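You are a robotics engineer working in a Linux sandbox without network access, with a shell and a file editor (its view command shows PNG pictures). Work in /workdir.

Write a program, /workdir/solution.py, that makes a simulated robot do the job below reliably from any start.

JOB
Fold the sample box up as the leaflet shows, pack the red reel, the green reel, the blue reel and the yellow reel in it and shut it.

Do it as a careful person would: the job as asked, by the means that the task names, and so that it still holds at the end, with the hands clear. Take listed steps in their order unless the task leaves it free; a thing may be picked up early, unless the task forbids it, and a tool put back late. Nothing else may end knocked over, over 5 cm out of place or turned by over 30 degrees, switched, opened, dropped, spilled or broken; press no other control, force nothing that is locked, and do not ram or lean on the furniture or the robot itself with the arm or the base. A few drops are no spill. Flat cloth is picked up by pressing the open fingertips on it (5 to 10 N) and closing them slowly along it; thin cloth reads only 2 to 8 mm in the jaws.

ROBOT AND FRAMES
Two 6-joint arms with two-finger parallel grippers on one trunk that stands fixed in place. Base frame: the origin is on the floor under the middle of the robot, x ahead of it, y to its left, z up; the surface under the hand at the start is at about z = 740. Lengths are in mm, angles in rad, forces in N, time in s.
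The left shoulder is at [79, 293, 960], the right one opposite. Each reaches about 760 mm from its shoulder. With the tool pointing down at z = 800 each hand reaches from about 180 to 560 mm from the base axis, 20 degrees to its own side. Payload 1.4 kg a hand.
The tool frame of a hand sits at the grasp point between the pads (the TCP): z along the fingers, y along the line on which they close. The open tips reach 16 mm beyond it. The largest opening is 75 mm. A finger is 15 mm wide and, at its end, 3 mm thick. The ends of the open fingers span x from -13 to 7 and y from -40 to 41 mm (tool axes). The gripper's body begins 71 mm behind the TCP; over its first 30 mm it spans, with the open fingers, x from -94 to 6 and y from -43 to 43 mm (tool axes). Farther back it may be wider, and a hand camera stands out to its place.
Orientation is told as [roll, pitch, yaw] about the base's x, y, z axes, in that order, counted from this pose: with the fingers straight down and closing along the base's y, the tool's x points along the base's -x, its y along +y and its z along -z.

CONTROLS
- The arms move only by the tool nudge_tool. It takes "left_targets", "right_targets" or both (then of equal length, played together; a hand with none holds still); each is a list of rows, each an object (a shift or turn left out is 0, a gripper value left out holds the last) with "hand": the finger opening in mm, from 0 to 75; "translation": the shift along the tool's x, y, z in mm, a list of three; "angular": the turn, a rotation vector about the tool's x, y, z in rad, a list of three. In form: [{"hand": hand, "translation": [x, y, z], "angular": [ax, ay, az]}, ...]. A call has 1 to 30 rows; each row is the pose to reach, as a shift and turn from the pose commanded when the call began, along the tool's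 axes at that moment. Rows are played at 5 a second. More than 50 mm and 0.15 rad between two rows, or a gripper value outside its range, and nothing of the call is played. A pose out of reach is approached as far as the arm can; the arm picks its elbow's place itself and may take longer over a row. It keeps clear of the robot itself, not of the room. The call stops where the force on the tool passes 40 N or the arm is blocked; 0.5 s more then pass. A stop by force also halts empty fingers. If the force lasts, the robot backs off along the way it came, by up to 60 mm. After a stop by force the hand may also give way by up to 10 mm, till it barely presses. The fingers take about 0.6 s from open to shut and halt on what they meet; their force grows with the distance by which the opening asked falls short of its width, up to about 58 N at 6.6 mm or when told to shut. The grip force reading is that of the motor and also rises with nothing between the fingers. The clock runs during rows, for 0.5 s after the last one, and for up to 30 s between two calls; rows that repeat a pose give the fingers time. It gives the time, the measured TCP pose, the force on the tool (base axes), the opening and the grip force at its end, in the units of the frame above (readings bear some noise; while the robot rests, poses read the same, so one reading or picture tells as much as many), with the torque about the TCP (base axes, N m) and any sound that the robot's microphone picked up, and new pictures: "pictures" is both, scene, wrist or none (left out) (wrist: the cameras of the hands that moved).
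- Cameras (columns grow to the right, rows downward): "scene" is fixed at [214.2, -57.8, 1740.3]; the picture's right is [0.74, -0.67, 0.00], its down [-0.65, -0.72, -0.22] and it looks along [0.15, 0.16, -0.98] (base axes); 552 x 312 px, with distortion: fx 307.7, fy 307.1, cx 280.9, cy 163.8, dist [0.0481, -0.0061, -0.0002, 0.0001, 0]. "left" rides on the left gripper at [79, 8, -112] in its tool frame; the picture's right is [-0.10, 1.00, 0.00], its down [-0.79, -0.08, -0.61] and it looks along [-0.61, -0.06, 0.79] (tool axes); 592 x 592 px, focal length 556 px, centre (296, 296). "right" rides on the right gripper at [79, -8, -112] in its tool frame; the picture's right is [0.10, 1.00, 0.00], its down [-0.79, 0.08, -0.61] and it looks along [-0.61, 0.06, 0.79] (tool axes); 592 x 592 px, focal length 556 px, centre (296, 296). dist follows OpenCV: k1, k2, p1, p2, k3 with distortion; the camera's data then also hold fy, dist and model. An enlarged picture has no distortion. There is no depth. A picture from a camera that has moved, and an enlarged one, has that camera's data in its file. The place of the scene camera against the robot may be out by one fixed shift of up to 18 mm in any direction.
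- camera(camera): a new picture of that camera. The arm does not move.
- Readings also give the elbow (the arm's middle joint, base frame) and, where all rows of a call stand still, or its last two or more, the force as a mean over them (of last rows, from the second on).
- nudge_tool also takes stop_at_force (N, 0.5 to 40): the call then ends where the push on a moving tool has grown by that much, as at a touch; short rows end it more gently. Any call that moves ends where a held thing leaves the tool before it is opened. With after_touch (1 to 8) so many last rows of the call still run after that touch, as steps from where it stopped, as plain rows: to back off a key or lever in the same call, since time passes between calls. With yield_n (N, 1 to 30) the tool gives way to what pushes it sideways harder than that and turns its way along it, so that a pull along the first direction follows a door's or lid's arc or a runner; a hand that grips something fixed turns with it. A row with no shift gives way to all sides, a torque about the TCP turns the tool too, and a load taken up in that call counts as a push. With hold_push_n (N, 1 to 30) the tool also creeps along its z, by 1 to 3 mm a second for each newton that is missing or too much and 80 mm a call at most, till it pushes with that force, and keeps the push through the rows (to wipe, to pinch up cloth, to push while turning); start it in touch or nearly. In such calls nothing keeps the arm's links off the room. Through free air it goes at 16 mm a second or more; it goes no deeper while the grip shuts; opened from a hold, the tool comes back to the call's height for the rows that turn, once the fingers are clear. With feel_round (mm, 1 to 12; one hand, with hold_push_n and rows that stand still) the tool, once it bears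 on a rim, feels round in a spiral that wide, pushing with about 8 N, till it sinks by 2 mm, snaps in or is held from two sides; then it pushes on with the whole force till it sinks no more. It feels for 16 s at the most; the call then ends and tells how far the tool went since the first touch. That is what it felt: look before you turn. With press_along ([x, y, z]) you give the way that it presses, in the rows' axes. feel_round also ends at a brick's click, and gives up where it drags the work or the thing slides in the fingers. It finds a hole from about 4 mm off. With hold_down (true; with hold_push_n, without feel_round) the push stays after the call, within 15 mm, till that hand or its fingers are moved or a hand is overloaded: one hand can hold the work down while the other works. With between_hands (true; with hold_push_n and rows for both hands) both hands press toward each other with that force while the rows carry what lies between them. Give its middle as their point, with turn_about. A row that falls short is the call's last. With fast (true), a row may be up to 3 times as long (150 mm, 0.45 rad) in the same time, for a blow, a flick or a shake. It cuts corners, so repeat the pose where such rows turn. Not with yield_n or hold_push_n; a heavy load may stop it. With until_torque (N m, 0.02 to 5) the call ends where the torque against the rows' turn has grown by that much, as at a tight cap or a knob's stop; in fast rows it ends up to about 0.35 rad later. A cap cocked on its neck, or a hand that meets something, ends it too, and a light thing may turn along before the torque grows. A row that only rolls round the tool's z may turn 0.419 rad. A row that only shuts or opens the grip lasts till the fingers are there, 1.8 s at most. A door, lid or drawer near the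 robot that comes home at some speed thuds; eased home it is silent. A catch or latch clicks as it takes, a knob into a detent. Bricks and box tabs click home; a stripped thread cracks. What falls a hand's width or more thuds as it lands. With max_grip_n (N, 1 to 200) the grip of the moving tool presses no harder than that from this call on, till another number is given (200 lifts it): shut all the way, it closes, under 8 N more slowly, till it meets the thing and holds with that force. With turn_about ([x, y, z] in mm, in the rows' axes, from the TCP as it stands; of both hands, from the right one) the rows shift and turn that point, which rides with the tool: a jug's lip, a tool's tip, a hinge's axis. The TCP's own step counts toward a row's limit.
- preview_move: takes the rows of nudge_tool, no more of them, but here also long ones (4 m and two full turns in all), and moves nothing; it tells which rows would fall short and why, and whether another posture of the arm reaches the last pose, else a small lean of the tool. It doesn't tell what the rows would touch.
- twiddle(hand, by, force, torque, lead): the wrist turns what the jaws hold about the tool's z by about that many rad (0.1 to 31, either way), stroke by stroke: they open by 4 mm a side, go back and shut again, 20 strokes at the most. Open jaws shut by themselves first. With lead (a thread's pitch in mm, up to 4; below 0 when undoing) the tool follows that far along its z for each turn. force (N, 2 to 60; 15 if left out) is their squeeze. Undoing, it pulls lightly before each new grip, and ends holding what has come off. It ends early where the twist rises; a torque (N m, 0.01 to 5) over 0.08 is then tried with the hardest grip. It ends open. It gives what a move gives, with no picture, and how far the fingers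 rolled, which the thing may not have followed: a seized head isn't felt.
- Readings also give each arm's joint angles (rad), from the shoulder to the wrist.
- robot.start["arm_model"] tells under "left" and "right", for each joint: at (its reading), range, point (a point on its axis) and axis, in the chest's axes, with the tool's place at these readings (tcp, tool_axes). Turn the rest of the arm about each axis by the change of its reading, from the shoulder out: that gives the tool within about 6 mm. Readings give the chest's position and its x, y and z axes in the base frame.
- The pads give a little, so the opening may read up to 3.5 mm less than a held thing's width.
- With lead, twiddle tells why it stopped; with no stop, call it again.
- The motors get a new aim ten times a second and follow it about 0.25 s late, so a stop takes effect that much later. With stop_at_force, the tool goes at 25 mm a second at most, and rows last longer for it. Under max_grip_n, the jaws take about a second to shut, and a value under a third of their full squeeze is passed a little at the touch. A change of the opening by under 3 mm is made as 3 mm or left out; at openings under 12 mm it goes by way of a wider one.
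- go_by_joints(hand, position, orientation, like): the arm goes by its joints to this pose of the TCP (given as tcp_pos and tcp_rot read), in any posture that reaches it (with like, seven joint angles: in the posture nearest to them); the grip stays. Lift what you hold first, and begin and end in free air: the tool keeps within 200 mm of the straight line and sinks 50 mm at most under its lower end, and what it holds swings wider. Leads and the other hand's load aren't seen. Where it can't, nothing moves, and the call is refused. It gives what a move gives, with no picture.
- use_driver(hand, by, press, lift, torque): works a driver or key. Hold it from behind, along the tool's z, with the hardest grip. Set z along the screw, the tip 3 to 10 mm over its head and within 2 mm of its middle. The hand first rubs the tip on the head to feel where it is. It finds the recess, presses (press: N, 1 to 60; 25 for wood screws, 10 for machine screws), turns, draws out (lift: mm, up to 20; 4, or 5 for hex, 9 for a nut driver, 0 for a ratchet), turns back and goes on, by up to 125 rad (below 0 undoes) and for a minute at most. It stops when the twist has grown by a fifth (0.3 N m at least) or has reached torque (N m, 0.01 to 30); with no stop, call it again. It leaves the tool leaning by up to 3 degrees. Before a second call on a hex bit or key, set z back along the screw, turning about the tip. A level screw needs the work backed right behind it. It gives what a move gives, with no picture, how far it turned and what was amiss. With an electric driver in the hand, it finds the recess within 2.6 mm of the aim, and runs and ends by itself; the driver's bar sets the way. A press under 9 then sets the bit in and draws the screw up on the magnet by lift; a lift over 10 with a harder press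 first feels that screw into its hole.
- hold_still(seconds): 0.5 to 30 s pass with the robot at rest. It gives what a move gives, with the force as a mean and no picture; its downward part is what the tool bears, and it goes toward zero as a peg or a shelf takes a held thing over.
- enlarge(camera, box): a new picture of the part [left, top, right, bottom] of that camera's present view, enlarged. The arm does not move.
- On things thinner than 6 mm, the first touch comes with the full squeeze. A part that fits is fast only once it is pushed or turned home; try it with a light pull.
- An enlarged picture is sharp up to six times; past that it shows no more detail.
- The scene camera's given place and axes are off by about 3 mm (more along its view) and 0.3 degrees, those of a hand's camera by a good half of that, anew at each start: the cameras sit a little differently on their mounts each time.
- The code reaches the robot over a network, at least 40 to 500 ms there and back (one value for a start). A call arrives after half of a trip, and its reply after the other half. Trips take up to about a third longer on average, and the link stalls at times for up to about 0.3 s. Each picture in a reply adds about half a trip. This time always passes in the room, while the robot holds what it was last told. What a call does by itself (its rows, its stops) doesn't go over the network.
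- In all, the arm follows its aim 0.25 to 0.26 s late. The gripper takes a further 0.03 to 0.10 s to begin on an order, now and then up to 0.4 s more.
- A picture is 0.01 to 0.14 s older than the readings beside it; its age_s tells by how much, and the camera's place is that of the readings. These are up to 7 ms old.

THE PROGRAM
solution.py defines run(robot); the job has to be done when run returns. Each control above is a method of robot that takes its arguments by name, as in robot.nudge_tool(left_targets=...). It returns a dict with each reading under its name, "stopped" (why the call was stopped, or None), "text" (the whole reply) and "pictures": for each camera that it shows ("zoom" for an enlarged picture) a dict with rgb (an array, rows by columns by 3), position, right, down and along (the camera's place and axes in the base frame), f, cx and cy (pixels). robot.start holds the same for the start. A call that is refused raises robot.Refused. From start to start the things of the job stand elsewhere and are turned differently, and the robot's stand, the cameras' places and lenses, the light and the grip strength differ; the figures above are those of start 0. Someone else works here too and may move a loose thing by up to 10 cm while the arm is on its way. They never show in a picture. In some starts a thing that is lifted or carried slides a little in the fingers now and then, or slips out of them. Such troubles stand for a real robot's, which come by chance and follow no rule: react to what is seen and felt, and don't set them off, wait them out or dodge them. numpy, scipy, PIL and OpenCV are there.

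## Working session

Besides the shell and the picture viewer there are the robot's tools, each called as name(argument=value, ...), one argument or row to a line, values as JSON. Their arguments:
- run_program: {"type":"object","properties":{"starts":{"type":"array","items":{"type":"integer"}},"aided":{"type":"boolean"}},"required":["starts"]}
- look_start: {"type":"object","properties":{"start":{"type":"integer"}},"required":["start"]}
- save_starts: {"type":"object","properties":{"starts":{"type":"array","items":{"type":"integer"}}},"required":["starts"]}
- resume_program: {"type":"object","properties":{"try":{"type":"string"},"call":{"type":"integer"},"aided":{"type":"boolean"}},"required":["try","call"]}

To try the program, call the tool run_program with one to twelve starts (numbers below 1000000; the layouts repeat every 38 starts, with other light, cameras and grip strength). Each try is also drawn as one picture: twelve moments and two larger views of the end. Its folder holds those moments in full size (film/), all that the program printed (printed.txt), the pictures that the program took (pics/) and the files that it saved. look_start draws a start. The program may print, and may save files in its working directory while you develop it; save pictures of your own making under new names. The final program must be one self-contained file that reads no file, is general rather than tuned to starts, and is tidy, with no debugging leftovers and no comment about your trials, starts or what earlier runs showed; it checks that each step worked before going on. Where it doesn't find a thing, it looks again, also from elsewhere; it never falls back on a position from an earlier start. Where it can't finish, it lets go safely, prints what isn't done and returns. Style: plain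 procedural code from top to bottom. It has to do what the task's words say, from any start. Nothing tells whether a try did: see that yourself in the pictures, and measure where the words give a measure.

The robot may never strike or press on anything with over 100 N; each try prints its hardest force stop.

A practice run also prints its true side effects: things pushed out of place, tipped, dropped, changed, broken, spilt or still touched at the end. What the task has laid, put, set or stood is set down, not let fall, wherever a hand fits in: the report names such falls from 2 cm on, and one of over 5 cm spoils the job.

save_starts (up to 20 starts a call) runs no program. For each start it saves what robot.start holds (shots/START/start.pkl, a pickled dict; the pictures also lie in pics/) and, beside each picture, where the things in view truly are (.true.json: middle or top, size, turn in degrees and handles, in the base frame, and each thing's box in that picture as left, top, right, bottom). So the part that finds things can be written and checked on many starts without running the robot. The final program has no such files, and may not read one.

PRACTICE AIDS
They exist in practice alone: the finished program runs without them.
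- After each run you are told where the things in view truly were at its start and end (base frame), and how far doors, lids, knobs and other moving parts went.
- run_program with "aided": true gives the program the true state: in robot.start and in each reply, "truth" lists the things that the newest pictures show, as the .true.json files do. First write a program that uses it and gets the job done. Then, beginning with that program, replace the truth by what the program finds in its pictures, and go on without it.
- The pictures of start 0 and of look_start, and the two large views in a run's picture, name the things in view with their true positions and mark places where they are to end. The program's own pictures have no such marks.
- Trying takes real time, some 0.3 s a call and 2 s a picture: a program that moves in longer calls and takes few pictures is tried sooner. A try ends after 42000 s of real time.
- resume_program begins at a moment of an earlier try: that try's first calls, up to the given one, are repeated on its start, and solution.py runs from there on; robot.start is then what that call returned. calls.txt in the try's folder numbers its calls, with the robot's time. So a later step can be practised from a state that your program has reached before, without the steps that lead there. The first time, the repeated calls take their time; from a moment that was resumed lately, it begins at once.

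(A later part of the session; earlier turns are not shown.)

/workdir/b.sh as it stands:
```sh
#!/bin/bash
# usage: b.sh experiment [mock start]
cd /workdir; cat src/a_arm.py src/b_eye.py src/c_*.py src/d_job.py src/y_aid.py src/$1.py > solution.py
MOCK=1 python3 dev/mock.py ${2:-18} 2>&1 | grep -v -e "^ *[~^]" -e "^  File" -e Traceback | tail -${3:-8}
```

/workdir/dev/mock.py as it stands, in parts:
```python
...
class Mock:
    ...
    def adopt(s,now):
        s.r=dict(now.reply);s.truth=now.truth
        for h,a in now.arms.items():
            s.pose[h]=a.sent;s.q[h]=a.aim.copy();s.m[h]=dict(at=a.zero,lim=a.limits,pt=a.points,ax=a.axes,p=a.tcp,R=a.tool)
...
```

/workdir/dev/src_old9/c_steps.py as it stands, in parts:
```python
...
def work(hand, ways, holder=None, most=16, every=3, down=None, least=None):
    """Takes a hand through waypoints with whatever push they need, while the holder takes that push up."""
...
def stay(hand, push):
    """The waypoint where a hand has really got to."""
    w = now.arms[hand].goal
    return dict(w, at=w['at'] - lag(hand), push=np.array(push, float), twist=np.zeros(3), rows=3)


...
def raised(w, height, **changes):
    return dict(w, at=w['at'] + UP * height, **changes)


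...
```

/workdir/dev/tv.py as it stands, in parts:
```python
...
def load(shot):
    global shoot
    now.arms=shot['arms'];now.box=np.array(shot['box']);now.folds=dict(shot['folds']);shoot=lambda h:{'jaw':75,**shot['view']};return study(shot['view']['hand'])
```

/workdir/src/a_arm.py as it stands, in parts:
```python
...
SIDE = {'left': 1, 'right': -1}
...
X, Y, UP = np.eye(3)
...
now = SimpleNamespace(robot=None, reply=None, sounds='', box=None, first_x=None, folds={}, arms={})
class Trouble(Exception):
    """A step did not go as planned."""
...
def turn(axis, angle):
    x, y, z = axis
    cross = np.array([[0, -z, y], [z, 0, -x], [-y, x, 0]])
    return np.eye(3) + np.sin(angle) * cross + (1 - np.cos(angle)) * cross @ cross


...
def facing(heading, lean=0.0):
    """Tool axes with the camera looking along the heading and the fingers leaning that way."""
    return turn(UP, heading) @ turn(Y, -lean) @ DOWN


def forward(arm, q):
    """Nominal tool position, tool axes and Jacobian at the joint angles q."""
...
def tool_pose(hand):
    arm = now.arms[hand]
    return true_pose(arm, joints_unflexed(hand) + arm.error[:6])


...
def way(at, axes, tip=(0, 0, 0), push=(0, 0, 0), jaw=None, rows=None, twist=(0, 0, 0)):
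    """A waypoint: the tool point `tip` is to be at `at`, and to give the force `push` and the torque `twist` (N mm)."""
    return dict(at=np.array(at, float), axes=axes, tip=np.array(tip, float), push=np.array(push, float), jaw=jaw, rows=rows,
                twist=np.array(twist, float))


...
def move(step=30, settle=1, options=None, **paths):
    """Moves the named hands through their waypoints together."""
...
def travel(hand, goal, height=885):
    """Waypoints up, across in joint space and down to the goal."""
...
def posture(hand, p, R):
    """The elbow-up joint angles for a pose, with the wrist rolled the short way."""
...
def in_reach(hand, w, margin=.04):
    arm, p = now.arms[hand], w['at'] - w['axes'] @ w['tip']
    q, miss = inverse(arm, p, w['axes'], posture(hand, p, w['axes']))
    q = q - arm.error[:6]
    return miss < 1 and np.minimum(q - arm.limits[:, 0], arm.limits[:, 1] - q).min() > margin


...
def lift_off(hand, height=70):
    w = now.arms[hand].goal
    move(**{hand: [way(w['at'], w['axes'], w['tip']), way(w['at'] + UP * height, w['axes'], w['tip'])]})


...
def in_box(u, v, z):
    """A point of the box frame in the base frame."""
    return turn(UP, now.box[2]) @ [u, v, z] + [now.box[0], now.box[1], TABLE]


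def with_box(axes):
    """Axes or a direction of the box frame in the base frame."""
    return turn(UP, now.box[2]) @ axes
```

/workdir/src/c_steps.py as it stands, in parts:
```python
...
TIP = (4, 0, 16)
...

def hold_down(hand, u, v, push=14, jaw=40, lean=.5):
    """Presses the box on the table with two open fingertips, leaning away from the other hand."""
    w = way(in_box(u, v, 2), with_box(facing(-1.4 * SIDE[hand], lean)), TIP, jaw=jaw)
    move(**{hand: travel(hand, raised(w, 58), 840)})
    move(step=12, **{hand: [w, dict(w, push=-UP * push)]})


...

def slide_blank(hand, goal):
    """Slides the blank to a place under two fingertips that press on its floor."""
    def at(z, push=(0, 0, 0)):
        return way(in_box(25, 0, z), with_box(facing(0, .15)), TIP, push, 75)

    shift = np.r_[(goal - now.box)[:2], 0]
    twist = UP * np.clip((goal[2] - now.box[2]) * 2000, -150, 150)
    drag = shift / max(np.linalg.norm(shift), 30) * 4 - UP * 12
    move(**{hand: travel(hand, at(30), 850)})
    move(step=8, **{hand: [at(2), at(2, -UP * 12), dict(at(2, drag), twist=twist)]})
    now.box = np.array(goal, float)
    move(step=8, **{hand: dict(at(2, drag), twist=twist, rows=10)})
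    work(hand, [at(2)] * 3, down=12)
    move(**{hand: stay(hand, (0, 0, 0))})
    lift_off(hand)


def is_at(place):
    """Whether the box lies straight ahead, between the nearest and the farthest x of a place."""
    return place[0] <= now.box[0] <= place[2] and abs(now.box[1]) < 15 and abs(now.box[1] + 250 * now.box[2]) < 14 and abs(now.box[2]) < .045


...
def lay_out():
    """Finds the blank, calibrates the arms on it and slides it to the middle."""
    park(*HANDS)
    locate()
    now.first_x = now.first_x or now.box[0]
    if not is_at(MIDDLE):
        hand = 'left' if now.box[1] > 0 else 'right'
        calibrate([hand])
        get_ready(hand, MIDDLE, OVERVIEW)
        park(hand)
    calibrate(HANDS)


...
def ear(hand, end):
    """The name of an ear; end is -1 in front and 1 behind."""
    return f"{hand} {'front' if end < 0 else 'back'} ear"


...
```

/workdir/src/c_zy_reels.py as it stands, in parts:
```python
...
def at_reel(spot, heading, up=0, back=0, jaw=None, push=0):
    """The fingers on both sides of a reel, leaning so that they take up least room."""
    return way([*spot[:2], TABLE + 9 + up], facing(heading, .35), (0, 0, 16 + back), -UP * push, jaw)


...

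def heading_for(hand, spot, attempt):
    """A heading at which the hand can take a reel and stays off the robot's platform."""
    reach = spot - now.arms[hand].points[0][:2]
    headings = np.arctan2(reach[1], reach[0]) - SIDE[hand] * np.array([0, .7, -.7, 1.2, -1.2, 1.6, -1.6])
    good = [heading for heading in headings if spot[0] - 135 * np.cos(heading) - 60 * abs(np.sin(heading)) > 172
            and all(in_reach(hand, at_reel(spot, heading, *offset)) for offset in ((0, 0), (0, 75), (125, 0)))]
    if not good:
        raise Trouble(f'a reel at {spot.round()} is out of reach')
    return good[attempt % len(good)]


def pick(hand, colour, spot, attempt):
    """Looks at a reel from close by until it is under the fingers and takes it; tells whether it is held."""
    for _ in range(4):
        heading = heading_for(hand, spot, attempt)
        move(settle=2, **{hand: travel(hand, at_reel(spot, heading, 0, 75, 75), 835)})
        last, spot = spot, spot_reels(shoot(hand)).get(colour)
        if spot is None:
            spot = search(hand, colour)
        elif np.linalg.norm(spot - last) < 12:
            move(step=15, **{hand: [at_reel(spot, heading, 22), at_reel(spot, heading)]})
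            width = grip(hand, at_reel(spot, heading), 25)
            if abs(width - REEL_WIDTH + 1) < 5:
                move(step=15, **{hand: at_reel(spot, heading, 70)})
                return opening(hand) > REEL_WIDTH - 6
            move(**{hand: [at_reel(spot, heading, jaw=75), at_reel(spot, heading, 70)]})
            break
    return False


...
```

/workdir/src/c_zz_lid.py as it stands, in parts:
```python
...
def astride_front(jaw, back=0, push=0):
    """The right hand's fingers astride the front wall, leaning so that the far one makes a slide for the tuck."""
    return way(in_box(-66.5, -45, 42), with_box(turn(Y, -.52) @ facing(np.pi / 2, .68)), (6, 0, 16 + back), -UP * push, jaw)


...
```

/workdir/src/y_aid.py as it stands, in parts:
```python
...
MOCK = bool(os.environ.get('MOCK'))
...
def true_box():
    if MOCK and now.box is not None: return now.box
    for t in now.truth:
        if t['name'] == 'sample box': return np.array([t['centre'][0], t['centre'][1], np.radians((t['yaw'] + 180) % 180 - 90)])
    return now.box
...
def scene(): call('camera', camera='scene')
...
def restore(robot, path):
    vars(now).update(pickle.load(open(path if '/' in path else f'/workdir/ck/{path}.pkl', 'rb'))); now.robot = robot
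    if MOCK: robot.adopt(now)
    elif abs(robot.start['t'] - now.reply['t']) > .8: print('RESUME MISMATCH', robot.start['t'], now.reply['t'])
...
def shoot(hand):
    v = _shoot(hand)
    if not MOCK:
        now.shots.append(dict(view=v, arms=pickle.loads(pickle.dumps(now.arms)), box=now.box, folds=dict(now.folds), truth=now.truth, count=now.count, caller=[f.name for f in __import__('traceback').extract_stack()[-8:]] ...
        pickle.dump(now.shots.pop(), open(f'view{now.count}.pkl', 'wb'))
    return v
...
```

```bash
cd /workdir; cat >> src/y_aid.py <<'E'
def restore_view(robot, path):
    v = pickle.load(open(path, 'rb')); now.robot, now.reply = robot, robot.start
    now.arms, now.box, now.folds, now.count, now.truth, now.first_x = v['arms'], v['box'], v['folds'], v['count'], v['truth'], v.get('first_x') or v['box'][0]
    if MOCK: robot.adopt(now)
E
sed -i "s/now.truth, count=now.count, caller/now.truth, first_x=now.first_x, count=now.count, caller/" src/y_aid.py; cat > src/e6.py <<'E'
def run(robot):
    restore_view(robot, '/workdir/runs/098_start3/view50.pkl'); hand = 'left'
    for lean, press, jaw, roll in (.15, 12, 75, 0), (0, 12, 75, 0), (0, 5, 75, 0), (-.15, 12, 75, 0), (.4, 12, 75, 0):
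        def at(z, push=(0, 0, 0), d=0): return way(in_box(25, 0, z), turn(UP, d) @ with_box(facing(0, lean)), TIP if lean > 0 else (0, 0, 16) if lean == 0 else (-6, 0, 16), push, jaw)
        move(left=travel(hand, at(30), 800)); move(step=8, left=[at(2), at(2, -UP * press)])
        out = []
        for d in 0, .1, .2, .1, 0, -.1:
            move(left=dict(at(2, -UP * press, d), rows=3)); scene(); R = tool_pose(hand)[1]; b = true_box()
            out.append(f"{np.degrees(np.arctan2(-R[0, 1], R[1, 1])):.1f}/{np.degrees(b[2]):.0f} r{np.degrees(R[2, 1]):.1f} {b[0]:.0f},{b[1]:.0f}")
        print(lean, press, ' | '.join(out), now.reply['left_force']); lift_off(hand, 30); now.box = true_box() + [12, -2, 0]
E
./b.sh e6 3 1
```

```text
<run_path>.Trouble: the left hand cannot reach [411.  -6. 772.]
```

resume_program(
  try="098_start3",
  call=50,
  aided=true,
)

```text
start 3: the program crashed; ended at 136 s after 32 calls; force stops 1, the hardest at 40 N; side effects: sample box is still touched; picture: runs/099_start3/film.png
truly, at the start (base frame, mm): sample box middle [421.0, 24.0, 741.0], turned -106.0 degrees; reel middle [497.0, 382.0, 754.0], turned -3.0 degrees; sample box inside top [423.0, 24.0, 743.0], turned -106.0 degrees; reel middle [502.0, 472.0, 754.0], turned -3.0 degrees; reel middle [479.0, -225.0, 754.0], turned -111.0 degrees; reel middle [563.0, -257.0, 754.0], turned -111.0 degrees; sample box right front ear middle [298.0, -50.0, 741.0], turned to -0.0 degrees (shut 90.0, open 0.0); sample box right side middle [392.0, -77.0, 741.0], turned to -0.0 degrees (shut 90.0, open 0.0); sample box left front ear middle [357.0, 153.0, 741.0], turned to -0.0 degrees (shut 90.0, open 0.0); sample box front wall middle [329.0, 51.0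, 741.0], turned to -0.0 degrees (shut 90.0, open 0.0); sample box right back ear middle [483.0, -104.0, 741.0], turned to 0.0 degrees (shut 90.0, open 0.0); sample box wall top middle [303.0, 59.0, 741.0], turned to -0.0 degrees (shut 90.0, open 0.0); sample box inner wall middle [277.0, 66.0, 741.0], turned to 0.0 degrees (shut 90.0, open 0.0); sample box left side middle [451.0, 126.0, 741.0], turned to -0.0 degrees (shut 90.0, open 0.0); sample box back wall middle [513.0, -3.0, 741.0], turned to -0.0 degrees (shut 90.0, open 0.0); second sample tray middle [521.0, -241.0, 746.0], turned -111.0 degrees
truly, at the end (base frame, mm): sample box middle [348.0, 6.0, 741.0], turned -98.0 degrees; reel middle [497.0, 382.0, 754.0], turned -3.0 degrees; sample box inside top [350.0, 6.0, 743.0], turned -98.0 degrees; reel middle [502.0, 472.0, 754.0], turned -3.0 degrees; reel middle [479.0, -225.0, 754.0], turned -111.0 degrees; reel middle [563.0, -257.0, 754.0], turned -111.0 degrees; sample box back wall middle [443.0, -6.0, 742.0], turned to 0.0 degrees (shut 90.0, open 0.0); sample box right side middle [335.0, -98.0, 742.0], turned to 0.0 degrees (shut 90.0, open 0.0); sample box left side middle [362.0, 111.0, 742.0], turned to 0.0 degrees (shut 90.0, open 0.0); sample box front wall middle [254.0, 19.0, 742.0], turned to 0.0 degrees (shut 90.0, open 0.0); sample box right back ear middle [429.0, -111.0, 742.0], turned to 0.2 degrees (shut 90.0, open 0.0); sample box left back ear middle [457.0, 98.0, 742.0], turned to 0.1 degrees (shut 90.0, open 0.0); sample box wall top middle [226.0, 23.0, 742.0], turned to 0.0 degrees (shut 90.0, open 0.0); sample box right front ear middle [238.0, -85.0, 742.0], turned to 0.0 degrees (shut 90.0, open 0.0); sample box left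 front ear middle [266.0, 124.0, 742.0], turned to 0.0 degrees (shut 90.0, open 0.0); sample box lid middle [533.0, -18.0, 742.0], turned to -0.0 degrees (shut 90.0, open 0.0)
truly, parts that move: sample box right front ear turns from 90 (shut) to 0 (open) degrees: -0 at the start, -0 to -0 on the way, 0 at the end; sample box right side turns from 90 (shut) to 0 (open) degrees: -0 at the start, -0 to -0 on the way, 0 at the end; sample box left front ear turns from 90 (shut) to 0 (open) degrees: -0 at the start, -0 to -0 on the way, 0 at the end; sample box front wall turns from 90 (shut) to 0 (open) degrees: -0 at the start, -0 to -0 on the way, 0 at the end; sample box right back ear turns from 90 (shut) to 0 (open) degrees: 0 at the start, 0 to 0.2 on the way, 0.2 at the end; sample box wall top turns from 90 (shut) to 0 (open) degrees: -0 at the start, -0 to -0 on the way, 0 at the end; sample box inner wall turns from 90 (shut) to 0 (open) degrees: 0 at the start, 0 to 0 on the way, -0 at the end; sample box left side turns from 90 (shut) to 0 (open) degrees: -0 at the start, -0 to -0 on the way, 0 at the end
0.15 12 -0.1/-7 r0.3 348,6 | 4.8/-7 r0.3 348,6 | 10.6/-7 r0.5 348,6 | 6.7/-7 r0.2 348,6 | 1.1/-8 r0.4 349,6 | -3.6/-8 r0.1 349,6 [-3.1, 1.8, 13.1]
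0 12 -8.1/-8 r0.1 349,6 | -4.3/-8 r0.1 349,6 | 1.5/-8 r0.1 349,6 | -1.4/-8 r0.2 349,6 | -6.5/-8 r0.2 348,6 | -12.0/-8 r0.2 348,6 [-3.2, 1.4, 12.9]
   TEXT 82 ['stops so far: 1, the hardest at 40 N', 'stopped in row 6 (left hand): the force on the tool passed its limit at 40 N (the readings are from after the stop); the commanded pose is now the measured one']
Traceback (most recent call last):
  File "solution.py", line 1540, in run
    move(left=travel(hand, at(30), 800)); move(step=8, left=[at(2), at(2, -UP * press)])
                                          ~~~~^^^^^^^^^^^^^^^^^^^^^^^^^^^^^^^^^^^^^^^^^^
  File "solution.py", line 217, in move
    play({hand: path[first:first + 30] for hand, path in fine.items()}, options or {})
    ~~~~^^^^^^^^^^^^^^^^^^^^^^^^^^^^^^^^^^^^^^^^^^^^^^^^^^^^^^^^^^^^^^^^^^^^^^^^^^^^^^
  File "solution.py", line 236, in play
    raise Trouble(f"a move was cut short: {reply['stopped'] or 'out of reach'}")
<run_path>.Trouble: a move was cut short: stopped in row 6 (left hand): the force on the tool passed its limit at 40 N (the readings are from after the stop); the commanded pose is now the measured one
```

```bash
cd /workdir; python3 - <<'E'
s=open('src/c_steps.py').read()
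i,j=s.index('def slide_blank'),s.index('def is_at')
s=s[:i]+'''def slide_blank(hand, goal):
    """Slides and turns the blank under two fingertips that press on a side wall and its back ear."""
    def at(z, push=(0, 0, 0)):
        return way(in_box(74, 105 * SIDE[hand], z), with_box(facing(-SIDE[hand] * np.pi / 2, .25)), TIP, push, 75)

    start = at(2)
    move(**{hand: travel(hand, at(30), 830)})
    move(step=8, **{hand: landing(start, 9)})
    now.box = np.array(goal, float)
    shift = at(2)['at'] - start['at']
    drag = shift / max(np.linalg.norm(shift), 10) * 4 - UP * 9
    move(step=8, **{hand: [dict(start, push=drag), dict(at(2, drag), rows=12)]})
    work(hand, [at(2)] * 3, down=9)
    move(**{hand: stay(hand, (0, 0, 0))})
    lift_off(hand)


'''+s[j:]
s=s.replace('''def hold_down(hand''','''def landing(w, push):
    """Waypoints that touch down gently and then press."""
    return [raised(w, 6), dict(w, rows=3), dict(w, push=-UP * push)]


def hold_down(hand''').replace("move(step=12, **{hand: [w, dict(w, push=-UP * push)]})","move(step=12, **{hand: landing(w, push)})")
s=s.replace("hand = 'left' if now.box[1] > 0 else 'right'","hand = 'left' if now.box[2] > 0 else 'right'")
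open('src/c_steps.py','w').write(s)
E
cat > src/e6.py <<'E'
def run(robot):
    for f in '/workdir/runs/098_start3/view107.pkl', '/workdir/ck/cal314.pkl', '/workdir/ck/cal7.pkl':
        now.arms = pickle.load(open(f, 'rb'))['arms']; now.box = np.array([387, 0, 0.]); out = []
        for h, w in ('right', way(in_box(-165, -46, 40), facing(np.pi / 2, .3))), ('right', astride_front(17)), ('left', way([555, 40, 750], facing(-np.pi / 2, .65))), ('right', way([370, -100, 750], facing(0, .2))), ('left', way([370, 100, 750], facing(0, .2))):
            arm = now.arms[h]; p = w['at'] - w['axes'] @ w['tip']; q = posture(h, p, w['axes']); P, R, _ = forward(arm, q - arm.error[:6])
            out.append(f"{(P - p).round()} {(P - R[:, 2] * 70 - p + w['axes'][:, 2] * 70)[0]:.0f}")
        print(*out)
E
./b.sh e6 3 4; for n in 14 1 13 8 15 16 11 17 3; do GAP=6 ./b.sh e0 $n 200 | grep -v -e "^== " -e "room.* 0.0[23]" -e "^The box"| cut -c1-110| head -4; done
```

```text
[-0. -0. -0.] -0 [-0. -0. -0.] -0 [-9.  6.  1.] -6 [-0. -0. -0.] -0 [-12.  11.   3.] -9
[-2. 11.  8.] -3 [-2.  8. 14.] -3 [4. 5. 2.] 7 [2. 8. 7.] -0 [2. 8. 3.] 6
[-2.  5.  5.] -0 [-1.  6.  4.] 0 [-3.  1.  3.] -3 [-3.  3.  5.] -2 [-4.  3.  5.] -3
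mock ok 0 calls
mock ok 595 calls
mock ok 595 calls
mock ok 595 calls
mock ok 595 calls
mock ok 595 calls
   MOCK 510 right {'platform'} -2 [232.0, -365.0, 760.0]
   MOCK 511 right {'platform'} -2 [232.0, -365.0, 760.0]
mock ok 595 calls
mock ok 595 calls
mock ok 595 calls
mock ok 591 calls
```

```bash
cd /workdir; sed -i "s/abs(np.sin(heading)) > 172/abs(np.sin(heading)) > 183/" src/c_zy_reels.py; for n in 16 7 10 12 3; do GAP=6 ./b.sh e0 $n 200 | grep -v -e "^== " -e "room.* 0.0[23]" -e "^The box"| cut -c1-110| head -4; done
```

```text
   MOCK 510 right {'platform'} -11 [234.0, -368.0, 760.0]
   MOCK 511 right {'platform'} -8 [234.0, -368.0, 760.0]
mock ok 595 calls
mock ok 595 calls
mock ok 597 calls
mock ok 595 calls
mock ok 591 calls
```

```bash
cd /workdir; python3 - <<'E'
s=open('src/c_zy_reels.py').read()
i,j=s.index('def heading_for'),s.index('def pick')
s=s[:i]+'''def off_platform(w):
    """Whether the open gripper and its camera stay clear of the platform that the arms stand on."""
    edges = np.array([[(7, 41, 16), (7, 64, -60)], [(-8, 41, 16), (-80, 64, -60)], [(-80, 64, -60), (-94, 64, -75)],
                      [(7, 64, -60), (7, 72, -100)], [(86, 45, -108), (100, 20, -125)], [(86, 45, -108), (7, 20, -100)]])
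    points = np.linspace(edges[:, 0], edges[:, 1], 12).reshape(-1, 3)
    x, _, z = ((np.r_[points, points * [1, -1, 1]] - w['tip']) @ w['axes'].T + w['at']).T
    return not ((x < 174) & (z > 770) & (z < 865)).any()


def heading_for(hand, spot, attempt):
    """A heading at which the hand can take a reel."""
    reach = spot - now.arms[hand].points[0][:2]
    headings = np.arctan2(reach[1], reach[0]) - SIDE[hand] * np.array([0, .7, -.7, 1.2, -1.2, 1.5, -1.5, 1.8, -1.8])
    good = [heading for heading in headings
            if all(in_reach(hand, w) and off_platform(w)
                   for w in (at_reel(spot, heading, *offset) for offset in ((0, 0), (22, 0), (0, 75), (125, 0))))]
    if not good:
        raise Trouble(f'a reel at {spot.round()} is out of reach')
    return good[attempt % len(good)]


'''+s[j:]
open('src/c_zy_reels.py','w').write(s)
E
cat > src/e6.py <<'E'
def run(robot):
    restore(robot, 'cal7')
    for x in 205, 220, 235, 250, 280, 320, 400, 500, 570, 620:
        out = []
        for y in -120, -200, -300, -370, -470, -550:
            try: out.append(f"{heading_for('right', np.array([x, y]), 0):5.1f}")
            except Trouble: out.append('  -  ')
        print(x, *out)
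E
./b.sh e6 7 12
```

```text
205   -     -     -     -     -     -  
220   -     -     -     -     -     -  
235   -     -     -     -     -     -  
250   -     1.7   1.5  -1.6   -    -1.6
280   1.4   1.1   1.2  -1.0  -1.4  -1.5
320   0.6   0.4   0.0  -0.3  -0.6  -0.8
400   0.5   0.3   0.0  -0.2  -0.5  -0.6
500   0.4   0.2   0.0  -0.2  -0.4  -0.5
570   0.3   0.2   0.0  -0.1  -0.3   -  
620   -     -     -     -     -     -  
mock ok 0 calls
```

```bash
cd /workdir && ls src && wc -l src/*.py && cat b.sh gap.sh && cat src/a_arm.py
```

```text
a_arm.py
b_eye.py
c_steps.py
c_z_front.py
c_zy_reels.py
c_zz_lid.py
d_job.py
e0.py
e1.py
e2.py
e3.py
e4.py
e5.py
e6.py
e7.py
y_aid.py
  360 src/a_arm.py
  398 src/b_eye.py
  278 src/c_steps.py
  111 src/c_z_front.py
  105 src/c_zy_reels.py
   87 src/c_zz_lid.py
   40 src/d_job.py
    3 src/e0.py
   10 src/e1.py
   15 src/e2.py
   12 src/e3.py
   20 src/e4.py
   11 src/e5.py
    8 src/e6.py
    4 src/e7.py
  171 src/y_aid.py
 1633 total
#!/bin/bash
# usage: b.sh experiment [mock start]
cd /workdir; cat src/a_arm.py src/b_eye.py src/c_*.py src/d_job.py src/y_aid.py src/$1.py > solution.py
MOCK=1 python3 dev/mock.py ${2:-18} 2>&1 | grep -v -e "^ *[~^]" -e "^  File" -e Traceback | tail -${3:-8}
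#!/bin/bash
# least arm gaps, commanded and actual, and other flags
cd /workdir; for n in "" 1; do NOPUSH=$n GAP=${3:-25} ./b.sh $1 ${2:-7} 400 > /tmp/gap.txt; echo "nopush=$n: $(grep ARMS /tmp/gap.txt | awk '{printf "%s:%s ",$2,$3}')"; [ -z "$n" ] && grep -v ARMS /tmp/gap.txt | tail -${4:-8}; done
"""Folds a roll-front mailer from its flat blank, packs four reels in it and shuts it.

Lengths are in mm.  The box frame has its origin on the table under the middle of the box's
floor, u towards the lid, v to the left and z up.
"""
from types import SimpleNamespace

import cv2
import numpy as np
from scipy.optimize import least_squares, minimize
from scipy.spatial.transform import Rotation

TABLE = 740.0
HANDS = ('left', 'right')
SIDE = {'left': 1, 'right': -1}
OTHER = {'left': 'right', 'right': 'left'}
X, Y, UP = np.eye(3)

# What is known at present: the box's place (x, y, heading), the angles of its creases in degrees, and the arms.
now = SimpleNamespace(robot=None, reply=None, sounds='', box=None, first_x=None, folds={}, arms={})


class Trouble(Exception):
    """A step did not go as planned."""


# ---------------------------------------------------------------- kinematics

JOINTS = [0, 1, 3, 4, 5, 6]                                  # the joints that move
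STIFFNESS = np.array([80, 80, 80, 10, 10, 10.0])             # N m / rad
FRICTION = np.array([4, 13, 11, 10, 8, 8.0]) / 1000          # rad by which a joint trails its aim
PLAY = np.array([2.4, 0, 0, 0, 0, 0]) / 1000                 # backlash behind the encoders, rad
FLEX = 0.1                                                   # give behind the encoders, as a share of the motor's
# An arm's errors: joint zeros, shift and turn of its foot, shift and turn of its camera.
ERROR_SPREAD = np.array([.01, .03, .03, .06, .03, .03, 8, 4, 3, .012, .02, .025, 1.3, 1.3, 1.3, .003, .003, .003])


def turn(axis, angle):
    x, y, z = axis
    cross = np.array([[0, -z, y], [z, 0, -x], [-y, x, 0]])
    return np.eye(3) + np.sin(angle) * cross + (1 - np.cos(angle)) * cross @ cross


def matrix(rotvec):
    return Rotation.from_rotvec(rotvec).as_matrix()


def vector(rotation):
    return Rotation.from_matrix(rotation).as_rotvec()


DOWN = np.diag([-1.0, 1.0, -1.0])


def facing(heading, lean=0.0):
    """Tool axes with the camera looking along the heading and the fingers leaning that way."""
    return turn(UP, heading) @ turn(Y, -lean) @ DOWN


def forward(arm, q):
    """Nominal tool position, tool axes and Jacobian at the joint angles q."""
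    R, shift, points, axes = np.eye(3), np.zeros(3), [], []
    for point, axis, angle in zip(arm.points, arm.axes, q - arm.zero):
        points.append(R @ point + shift)
        axes.append(R @ axis)
        step = turn(axis, angle)
        shift, R = shift + R @ (point - step @ point), R @ step
    p, axes = R @ arm.tcp + shift, np.array(axes)
    return p, R @ arm.tool, np.vstack([np.cross(axes, p - np.array(points)).T, axes.T])


def inverse(arm, p, R, q):
    """Joint angles near q that put the tool at a true pose, and how far they miss it."""
    foot, tilt = arm.points[0], matrix(arm.error[9:12])
    p, R = foot + tilt.T @ (p - foot - arm.error[6:9]), tilt.T @ R
    weight = np.array([1, 1, 1, 200, 200, 200.0])
    for _ in range(60):
        at, axes, J = forward(arm, q)
        miss = np.r_[p - at, vector(R @ axes.T)] * weight
        if np.abs(miss).max() < .05:
            break
        J = J * weight[:, None]
        step = np.linalg.solve(J.T @ J + 25 * np.eye(6), J.T @ miss)
        q = q + step * min(1, .4 / np.abs(step).max())
    return q, np.abs(miss).max()


def true_pose(arm, q, error=None):
    """Tool pose at the true joint angles q, with the foot where it really stands."""
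    error = arm.error if error is None else error
    p, R, _ = forward(arm, q)
    foot, tilt = arm.points[0], matrix(error[9:12])
    return foot + error[6:9] + tilt @ (p - foot), tilt @ R


def joints_read(hand):
    return np.array(now.reply[hand + '_joint angles'])[JOINTS]


def joints_unflexed(hand):
    """The joint readings, less the give that the encoders do not see."""
    arm, q = now.arms[hand], joints_read(hand)
    return q - FLEX * (arm.aim - q) - PLAY * arm.trail / FRICTION


def tool_pose(hand):
    arm = now.arms[hand]
    return true_pose(arm, joints_unflexed(hand) + arm.error[:6])


def opening(hand):
    return now.reply[hand + '_opening']


# ---------------------------------------------------------------- motion

def call(control, **arguments):
    try:
        reply = getattr(now.robot, control)(**arguments)
    except now.robot.Refused as refusal:
        raise Trouble(f'{control} was refused: {refusal}')
    if 'left_tcp_pos' in reply:
        now.reply = reply
    now.sounds += ' '.join(line for line in reply['text'].split('\n') if line.startswith('heard'))
    return reply


def way(at, axes, tip=(0, 0, 0), push=(0, 0, 0), jaw=None, rows=None, twist=(0, 0, 0)):
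    """A waypoint: the tool point `tip` is to be at `at`, and to give the force `push` and the torque `twist` (N mm)."""
    return dict(at=np.array(at, float), axes=axes, tip=np.array(tip, float), push=np.array(push, float), jaw=jaw, rows=rows,
                twist=np.array(twist, float))


def take_reading(hand):
    """Takes the arm's measured pose for its commanded one, as the robot does after a stop."""
    arm = now.arms[hand]
    arm.sent = np.array(now.reply[hand + '_tcp_pos']), Rotation.from_euler('xyz', now.reply[hand + '_tcp_rot']).as_matrix() @ DOWN
    arm.aim, arm.trail = joints_read(hand), np.zeros(6)
    arm.q = arm.aim + arm.error[:6]
    arm.goal = way(*true_pose(arm, arm.q))


def anchor(hand):
    """Commands the arm to where it is, so that the next rows start from a known pose."""
    take_reading(hand)
    call('go_by_joints', hand=hand, position=list(now.reply[hand + '_tcp_pos']), orientation=list(now.reply[hand + '_tcp_rot']))


def set_up(robot):
    now.robot, now.reply = robot, robot.start
    chest = np.array(robot.start['chest position'])
    for hand in HANDS:
        model = robot.start['arm_model'][hand]
        axes = np.array(model['axis'])[JOINTS]
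        now.arms[hand] = SimpleNamespace(
            zero=np.array(model['at'])[JOINTS], limits=np.array(model['range'])[JOINTS],
            points=np.array(model['point'])[JOINTS] + chest, axes=axes / np.linalg.norm(axes, axis=1)[:, None],
            tcp=np.array(model['tcp']) + chest, tool=Rotation.from_matrix(np.array(model['tool_axes']).T).as_matrix(),
            error=np.zeros(18))
        anchor(hand)


def between(start, end, step, angle, least=1):
    """Poses from just after `start` up to `end`, at most a step and an angle apart."""
    swing = vector(start[1].T @ end[1])
    n = int(max(least, np.ceil(np.linalg.norm(end[0] - start[0]) / step), np.ceil(np.linalg.norm(swing) / angle)))
    return [(start[0] + (end[0] - start[0]) * i / n, start[1] @ matrix(swing * i / n)) for i in range(1, n + 1)]


def filled_in(hand, ways, step):
    """One waypoint for each row of the path through `ways`."""
    last, rows = now.arms[hand].goal, []
    for w in ways:
        if w['jaw'] is None:
            w = dict(w, jaw=last['jaw'])
        jaw = opening(hand) if last['jaw'] is None else last['jaw']
        start = last['at'] + last['axes'] @ (w['tip'] - last['tip']), last['axes']
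        poses = between(start, (w['at'], w['axes']), step, .11, w['rows'] or max(1, np.linalg.norm(w['push'] - last['push']) // 6))
        for i, (at, axes) in enumerate(poses, 1):
            share = i / len(poses)
            push, twist = (last[key] + (w[key] - last[key]) * share for key in ('push', 'twist'))
            rows.append(way(at, axes, w['tip'], push, None if w['jaw'] is None else jaw + (w['jaw'] - jaw) * share, twist=twist))
        last = w
    return rows


def aims(hand, rows):
    """For each row the joints' aim, led by their friction and by the give that its push needs."""
    arm = now.arms[hand]
    q, trail, out = arm.q, arm.trail, []
    for row in rows:
        reached, miss = inverse(arm, row['at'] - row['axes'] @ row['tip'], row['axes'], q)
        q, trail = reached, np.clip(trail + 3 * (reached - q), -FRICTION, FRICTION)
        _, R, J = forward(arm, q)
        torque = J.T @ np.r_[row['push'], np.cross(R @ row['tip'], row['push']) + row['twist']] / 1000
        aim = q - arm.error[:6] + (1 + FLEX) * (trail + torque / STIFFNESS) + PLAY * trail / FRICTION
        room = np.minimum(aim - arm.limits[:, 0], arm.limits[:, 1] - aim).min()
        out.append(SimpleNamespace(q=q, trail=trail, aim=aim, goal=row, room=room if miss < 1 else -1, pose=forward(arm, aim)[:2]))
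    return out


def move(step=30, settle=1, options=None, **paths):
    """Moves the named hands through their waypoints together."""
    rows = {hand: filled_in(hand, ways if isinstance(ways, list) else [ways], step) for hand, ways in paths.items()}
    count = max(map(len, rows.values())) + settle
    plans = {hand: aims(hand, r + r[-1:] * (count - len(r))) for hand, r in rows.items()}
    for hand, plan in plans.items():
        if min(row.room for row in plan) < 0:
            raise Trouble(f'the {hand} hand cannot reach {min(plan, key=lambda row: row.room).goal["at"].round()}')
    fine = {hand: [] for hand in plans}
    for i in range(count):
        last = {hand: fine[hand][-1][0] if i else now.arms[hand].sent for hand in plans}
        parts = max(len(between(last[hand], plan[i].pose, 48, .145)) for hand, plan in plans.items())
        for hand, plan in plans.items():
            fine[hand] += [(pose, plan[i]) for pose in between(last[hand], plan[i].pose, 48, .145, parts)]
    for first in range(0, len(next(iter(fine.values()))), 30):
        play({hand: path[first:first + 30] for hand, path in fine.items()}, options or {})


def play(paths, options):
    targets = {}
    for hand, path in paths.items():
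        start, axes = now.arms[hand].sent
        targets[hand + '_targets'] = [
            dict(translation=(axes.T @ (p - start)).tolist(), angular=vector(axes.T @ R).tolist(),
                 **({} if row.goal['jaw'] is None else {'hand': float(np.clip(row.goal['jaw'], 0, 75))}))
            for (p, R), row in path]
    reply = call('nudge_tool', **targets, **options)
    for hand, path in paths.items():
        arm = now.arms[hand]
        arm.sent, row = path[-1]
        arm.q, arm.trail, arm.aim, arm.goal = row.q, row.trail, row.aim, row.goal
    if reply['stopped'] or 'out of reach' in reply['text']:
        for hand in paths:
            take_reading(hand)
        raise Trouble(f"a move was cut short: {reply['stopped'] or 'out of reach'}")


def lag(hand):
    """How far the tool's point is from its waypoint."""
    w = now.arms[hand].goal
    p, R = tool_pose(hand)
    return w['at'] - p - R @ w['tip']


def needed_push(hand, most):
    """The push that takes up most of the hand's lag."""
    arm = now.arms[hand]
    _, R, J = forward(arm, arm.q)
    J = J[:3] + np.cross(J[3:].T, R @ arm.goal['tip']).T
    push = arm.goal['push'] + .7 * np.linalg.solve(J * (1 + FLEX) / STIFFNESS @ J.T / 1000, lag(hand))
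    return push * min(1, most / np.linalg.norm(push))


def travel(hand, goal, height=885):
    """Waypoints up, across in joint space and down to the goal."""
    arm = now.arms[hand]
    ends = []
    for w in arm.goal, goal:
        p = w['at'] - w['axes'] @ w['tip']
        ends.append((np.array([p[0], p[1], max(p[2], height)]), w['axes']))
    lowest, highest = (arm.limits + [.04, -.04]).T + arm.error[:6]
    start, end = inverse(arm, *ends[0], arm.q)[0], posture(hand, *ends[1])
    ways = []
    for q in np.linspace(start, end, int(np.abs(end - start).max() / .15) + 2):
        p, R = true_pose(arm, q)
        q = inverse(arm, np.maximum(p, [-np.inf, -np.inf, height]), R, q)[0]
        ways.append(way(*true_pose(arm, np.clip(q, lowest, highest))))
    ways[-1]['jaw'] = goal['jaw']
    return ways + [goal]


def posture(hand, p, R):
    """The elbow-up joint angles for a pose, with the wrist rolled the short way."""
    arm = now.arms[hand]
    reach = p - arm.points[0]
    azimuth = np.arctan2(reach[1], reach[0])
    heading = np.arctan2(-R[0, 1], R[1, 1])
    roll = (heading - azimuth + np.pi) % (2 * np.pi) - np.pi
    sense = np.sign(arm.axes[0][2])
    return inverse(arm, p, R, np.array([sense * azimuth, .6, 1.7, 1, 1.57, -sense * roll]))[0]


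def in_reach(hand, w, margin=.04):
    arm, p = now.arms[hand], w['at'] - w['axes'] @ w['tip']
    q, miss = inverse(arm, p, w['axes'], posture(hand, p, w['axes']))
    q = q - arm.error[:6]
    return miss < 1 and np.minimum(q - arm.limits[:, 0], arm.limits[:, 1] - q).min() > margin


def park(*hands):
    for hand in hands:
        move(**{hand: travel(hand, way([250, SIDE[hand] * 300, 930], facing(0), jaw=75))})


def raised(w, height):
    return dict(w, at=w['at'] + UP * height)


def stay(hand, push):
    """The waypoint where a hand has really got to."""
    w = now.arms[hand].goal
    return dict(w, at=w['at'] - lag(hand), push=np.array(push, float), twist=np.zeros(3), rows=3)


def grip(hand, w, force):
    """Shuts the fingers at a waypoint and tells the opening that is left."""
    now.arms[hand].goal['jaw'] = 0
    move(settle=2, options=dict(max_grip_n=force), **{hand: dict(w, jaw=0, rows=5)})
    return opening(hand)


def lift_off(hand, height=70):
    w = now.arms[hand].goal
    move(**{hand: [way(w['at'], w['axes'], w['tip']), way(w['at'] + UP * height, w['axes'], w['tip'])]})


def work(hand, ways, holder=None, most=16, down=None, least=None):
    """Takes a hand through waypoints with whatever push they need, while the holder takes that push up."""
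    held = holder and now.arms[holder].goal
    for w in ways:
        push = needed_push(hand, most)
        if least is not None:
            push = push + least * max(0, 1 - push @ least / (least @ least))
        paths = {hand: dict(w, push=push if down is None else np.r_[push[:2], -down])}
        if holder:
            level = paths[hand]['push'] * [1, 1, 0] * .7
            paths[holder] = dict(held, push=held['push'] * UP - level, twist=-np.cross(w['at'] - held['at'], level) * UP)
        move(**paths)


def ease_off(hand, ways, holder):
    """Takes a hand back through waypoints while its push dies away."""
    push, held = now.arms[hand].goal['push'], now.arms[holder].goal
    move(**{hand: [dict(w, push=push * max(0, 1 - 2 * i / len(ways))) for i, w in enumerate(ways, 1)],
            holder: dict(held, push=held['push'] * UP, twist=np.zeros(3), rows=len(ways) // 2)})


def let_go():
    """Takes both hands off whatever they were at, and parks them."""
    for hand in HANDS:
        eased = dict(stay(hand, (0, 0, 0)), jaw=None)
        move(options=dict(max_grip_n=200), **{hand: [eased, dict(eased, jaw=min(75, opening(hand) + 20))]})
    for hand in sorted(HANDS, key=lambda hand: -tool_pose(hand)[0][2]):
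        p, R = tool_pose(hand)
        back = -R[:, 2] * 25 * (p[2] < 880)
        move(step=12, **{hand: [way(p + back, R), way(p + back + UP * np.clip(850 - p[2], 0, 60), R)]})
        anchor(hand)
        park(hand)


def in_box(u, v, z):
    """A point of the box frame in the base frame."""
    return turn(UP, now.box[2]) @ [u, v, z] + [now.box[0], now.box[1], TABLE]


def with_box(axes):
    """Axes or a direction of the box frame in the base frame."""
    return turn(UP, now.box[2]) @ axes
```

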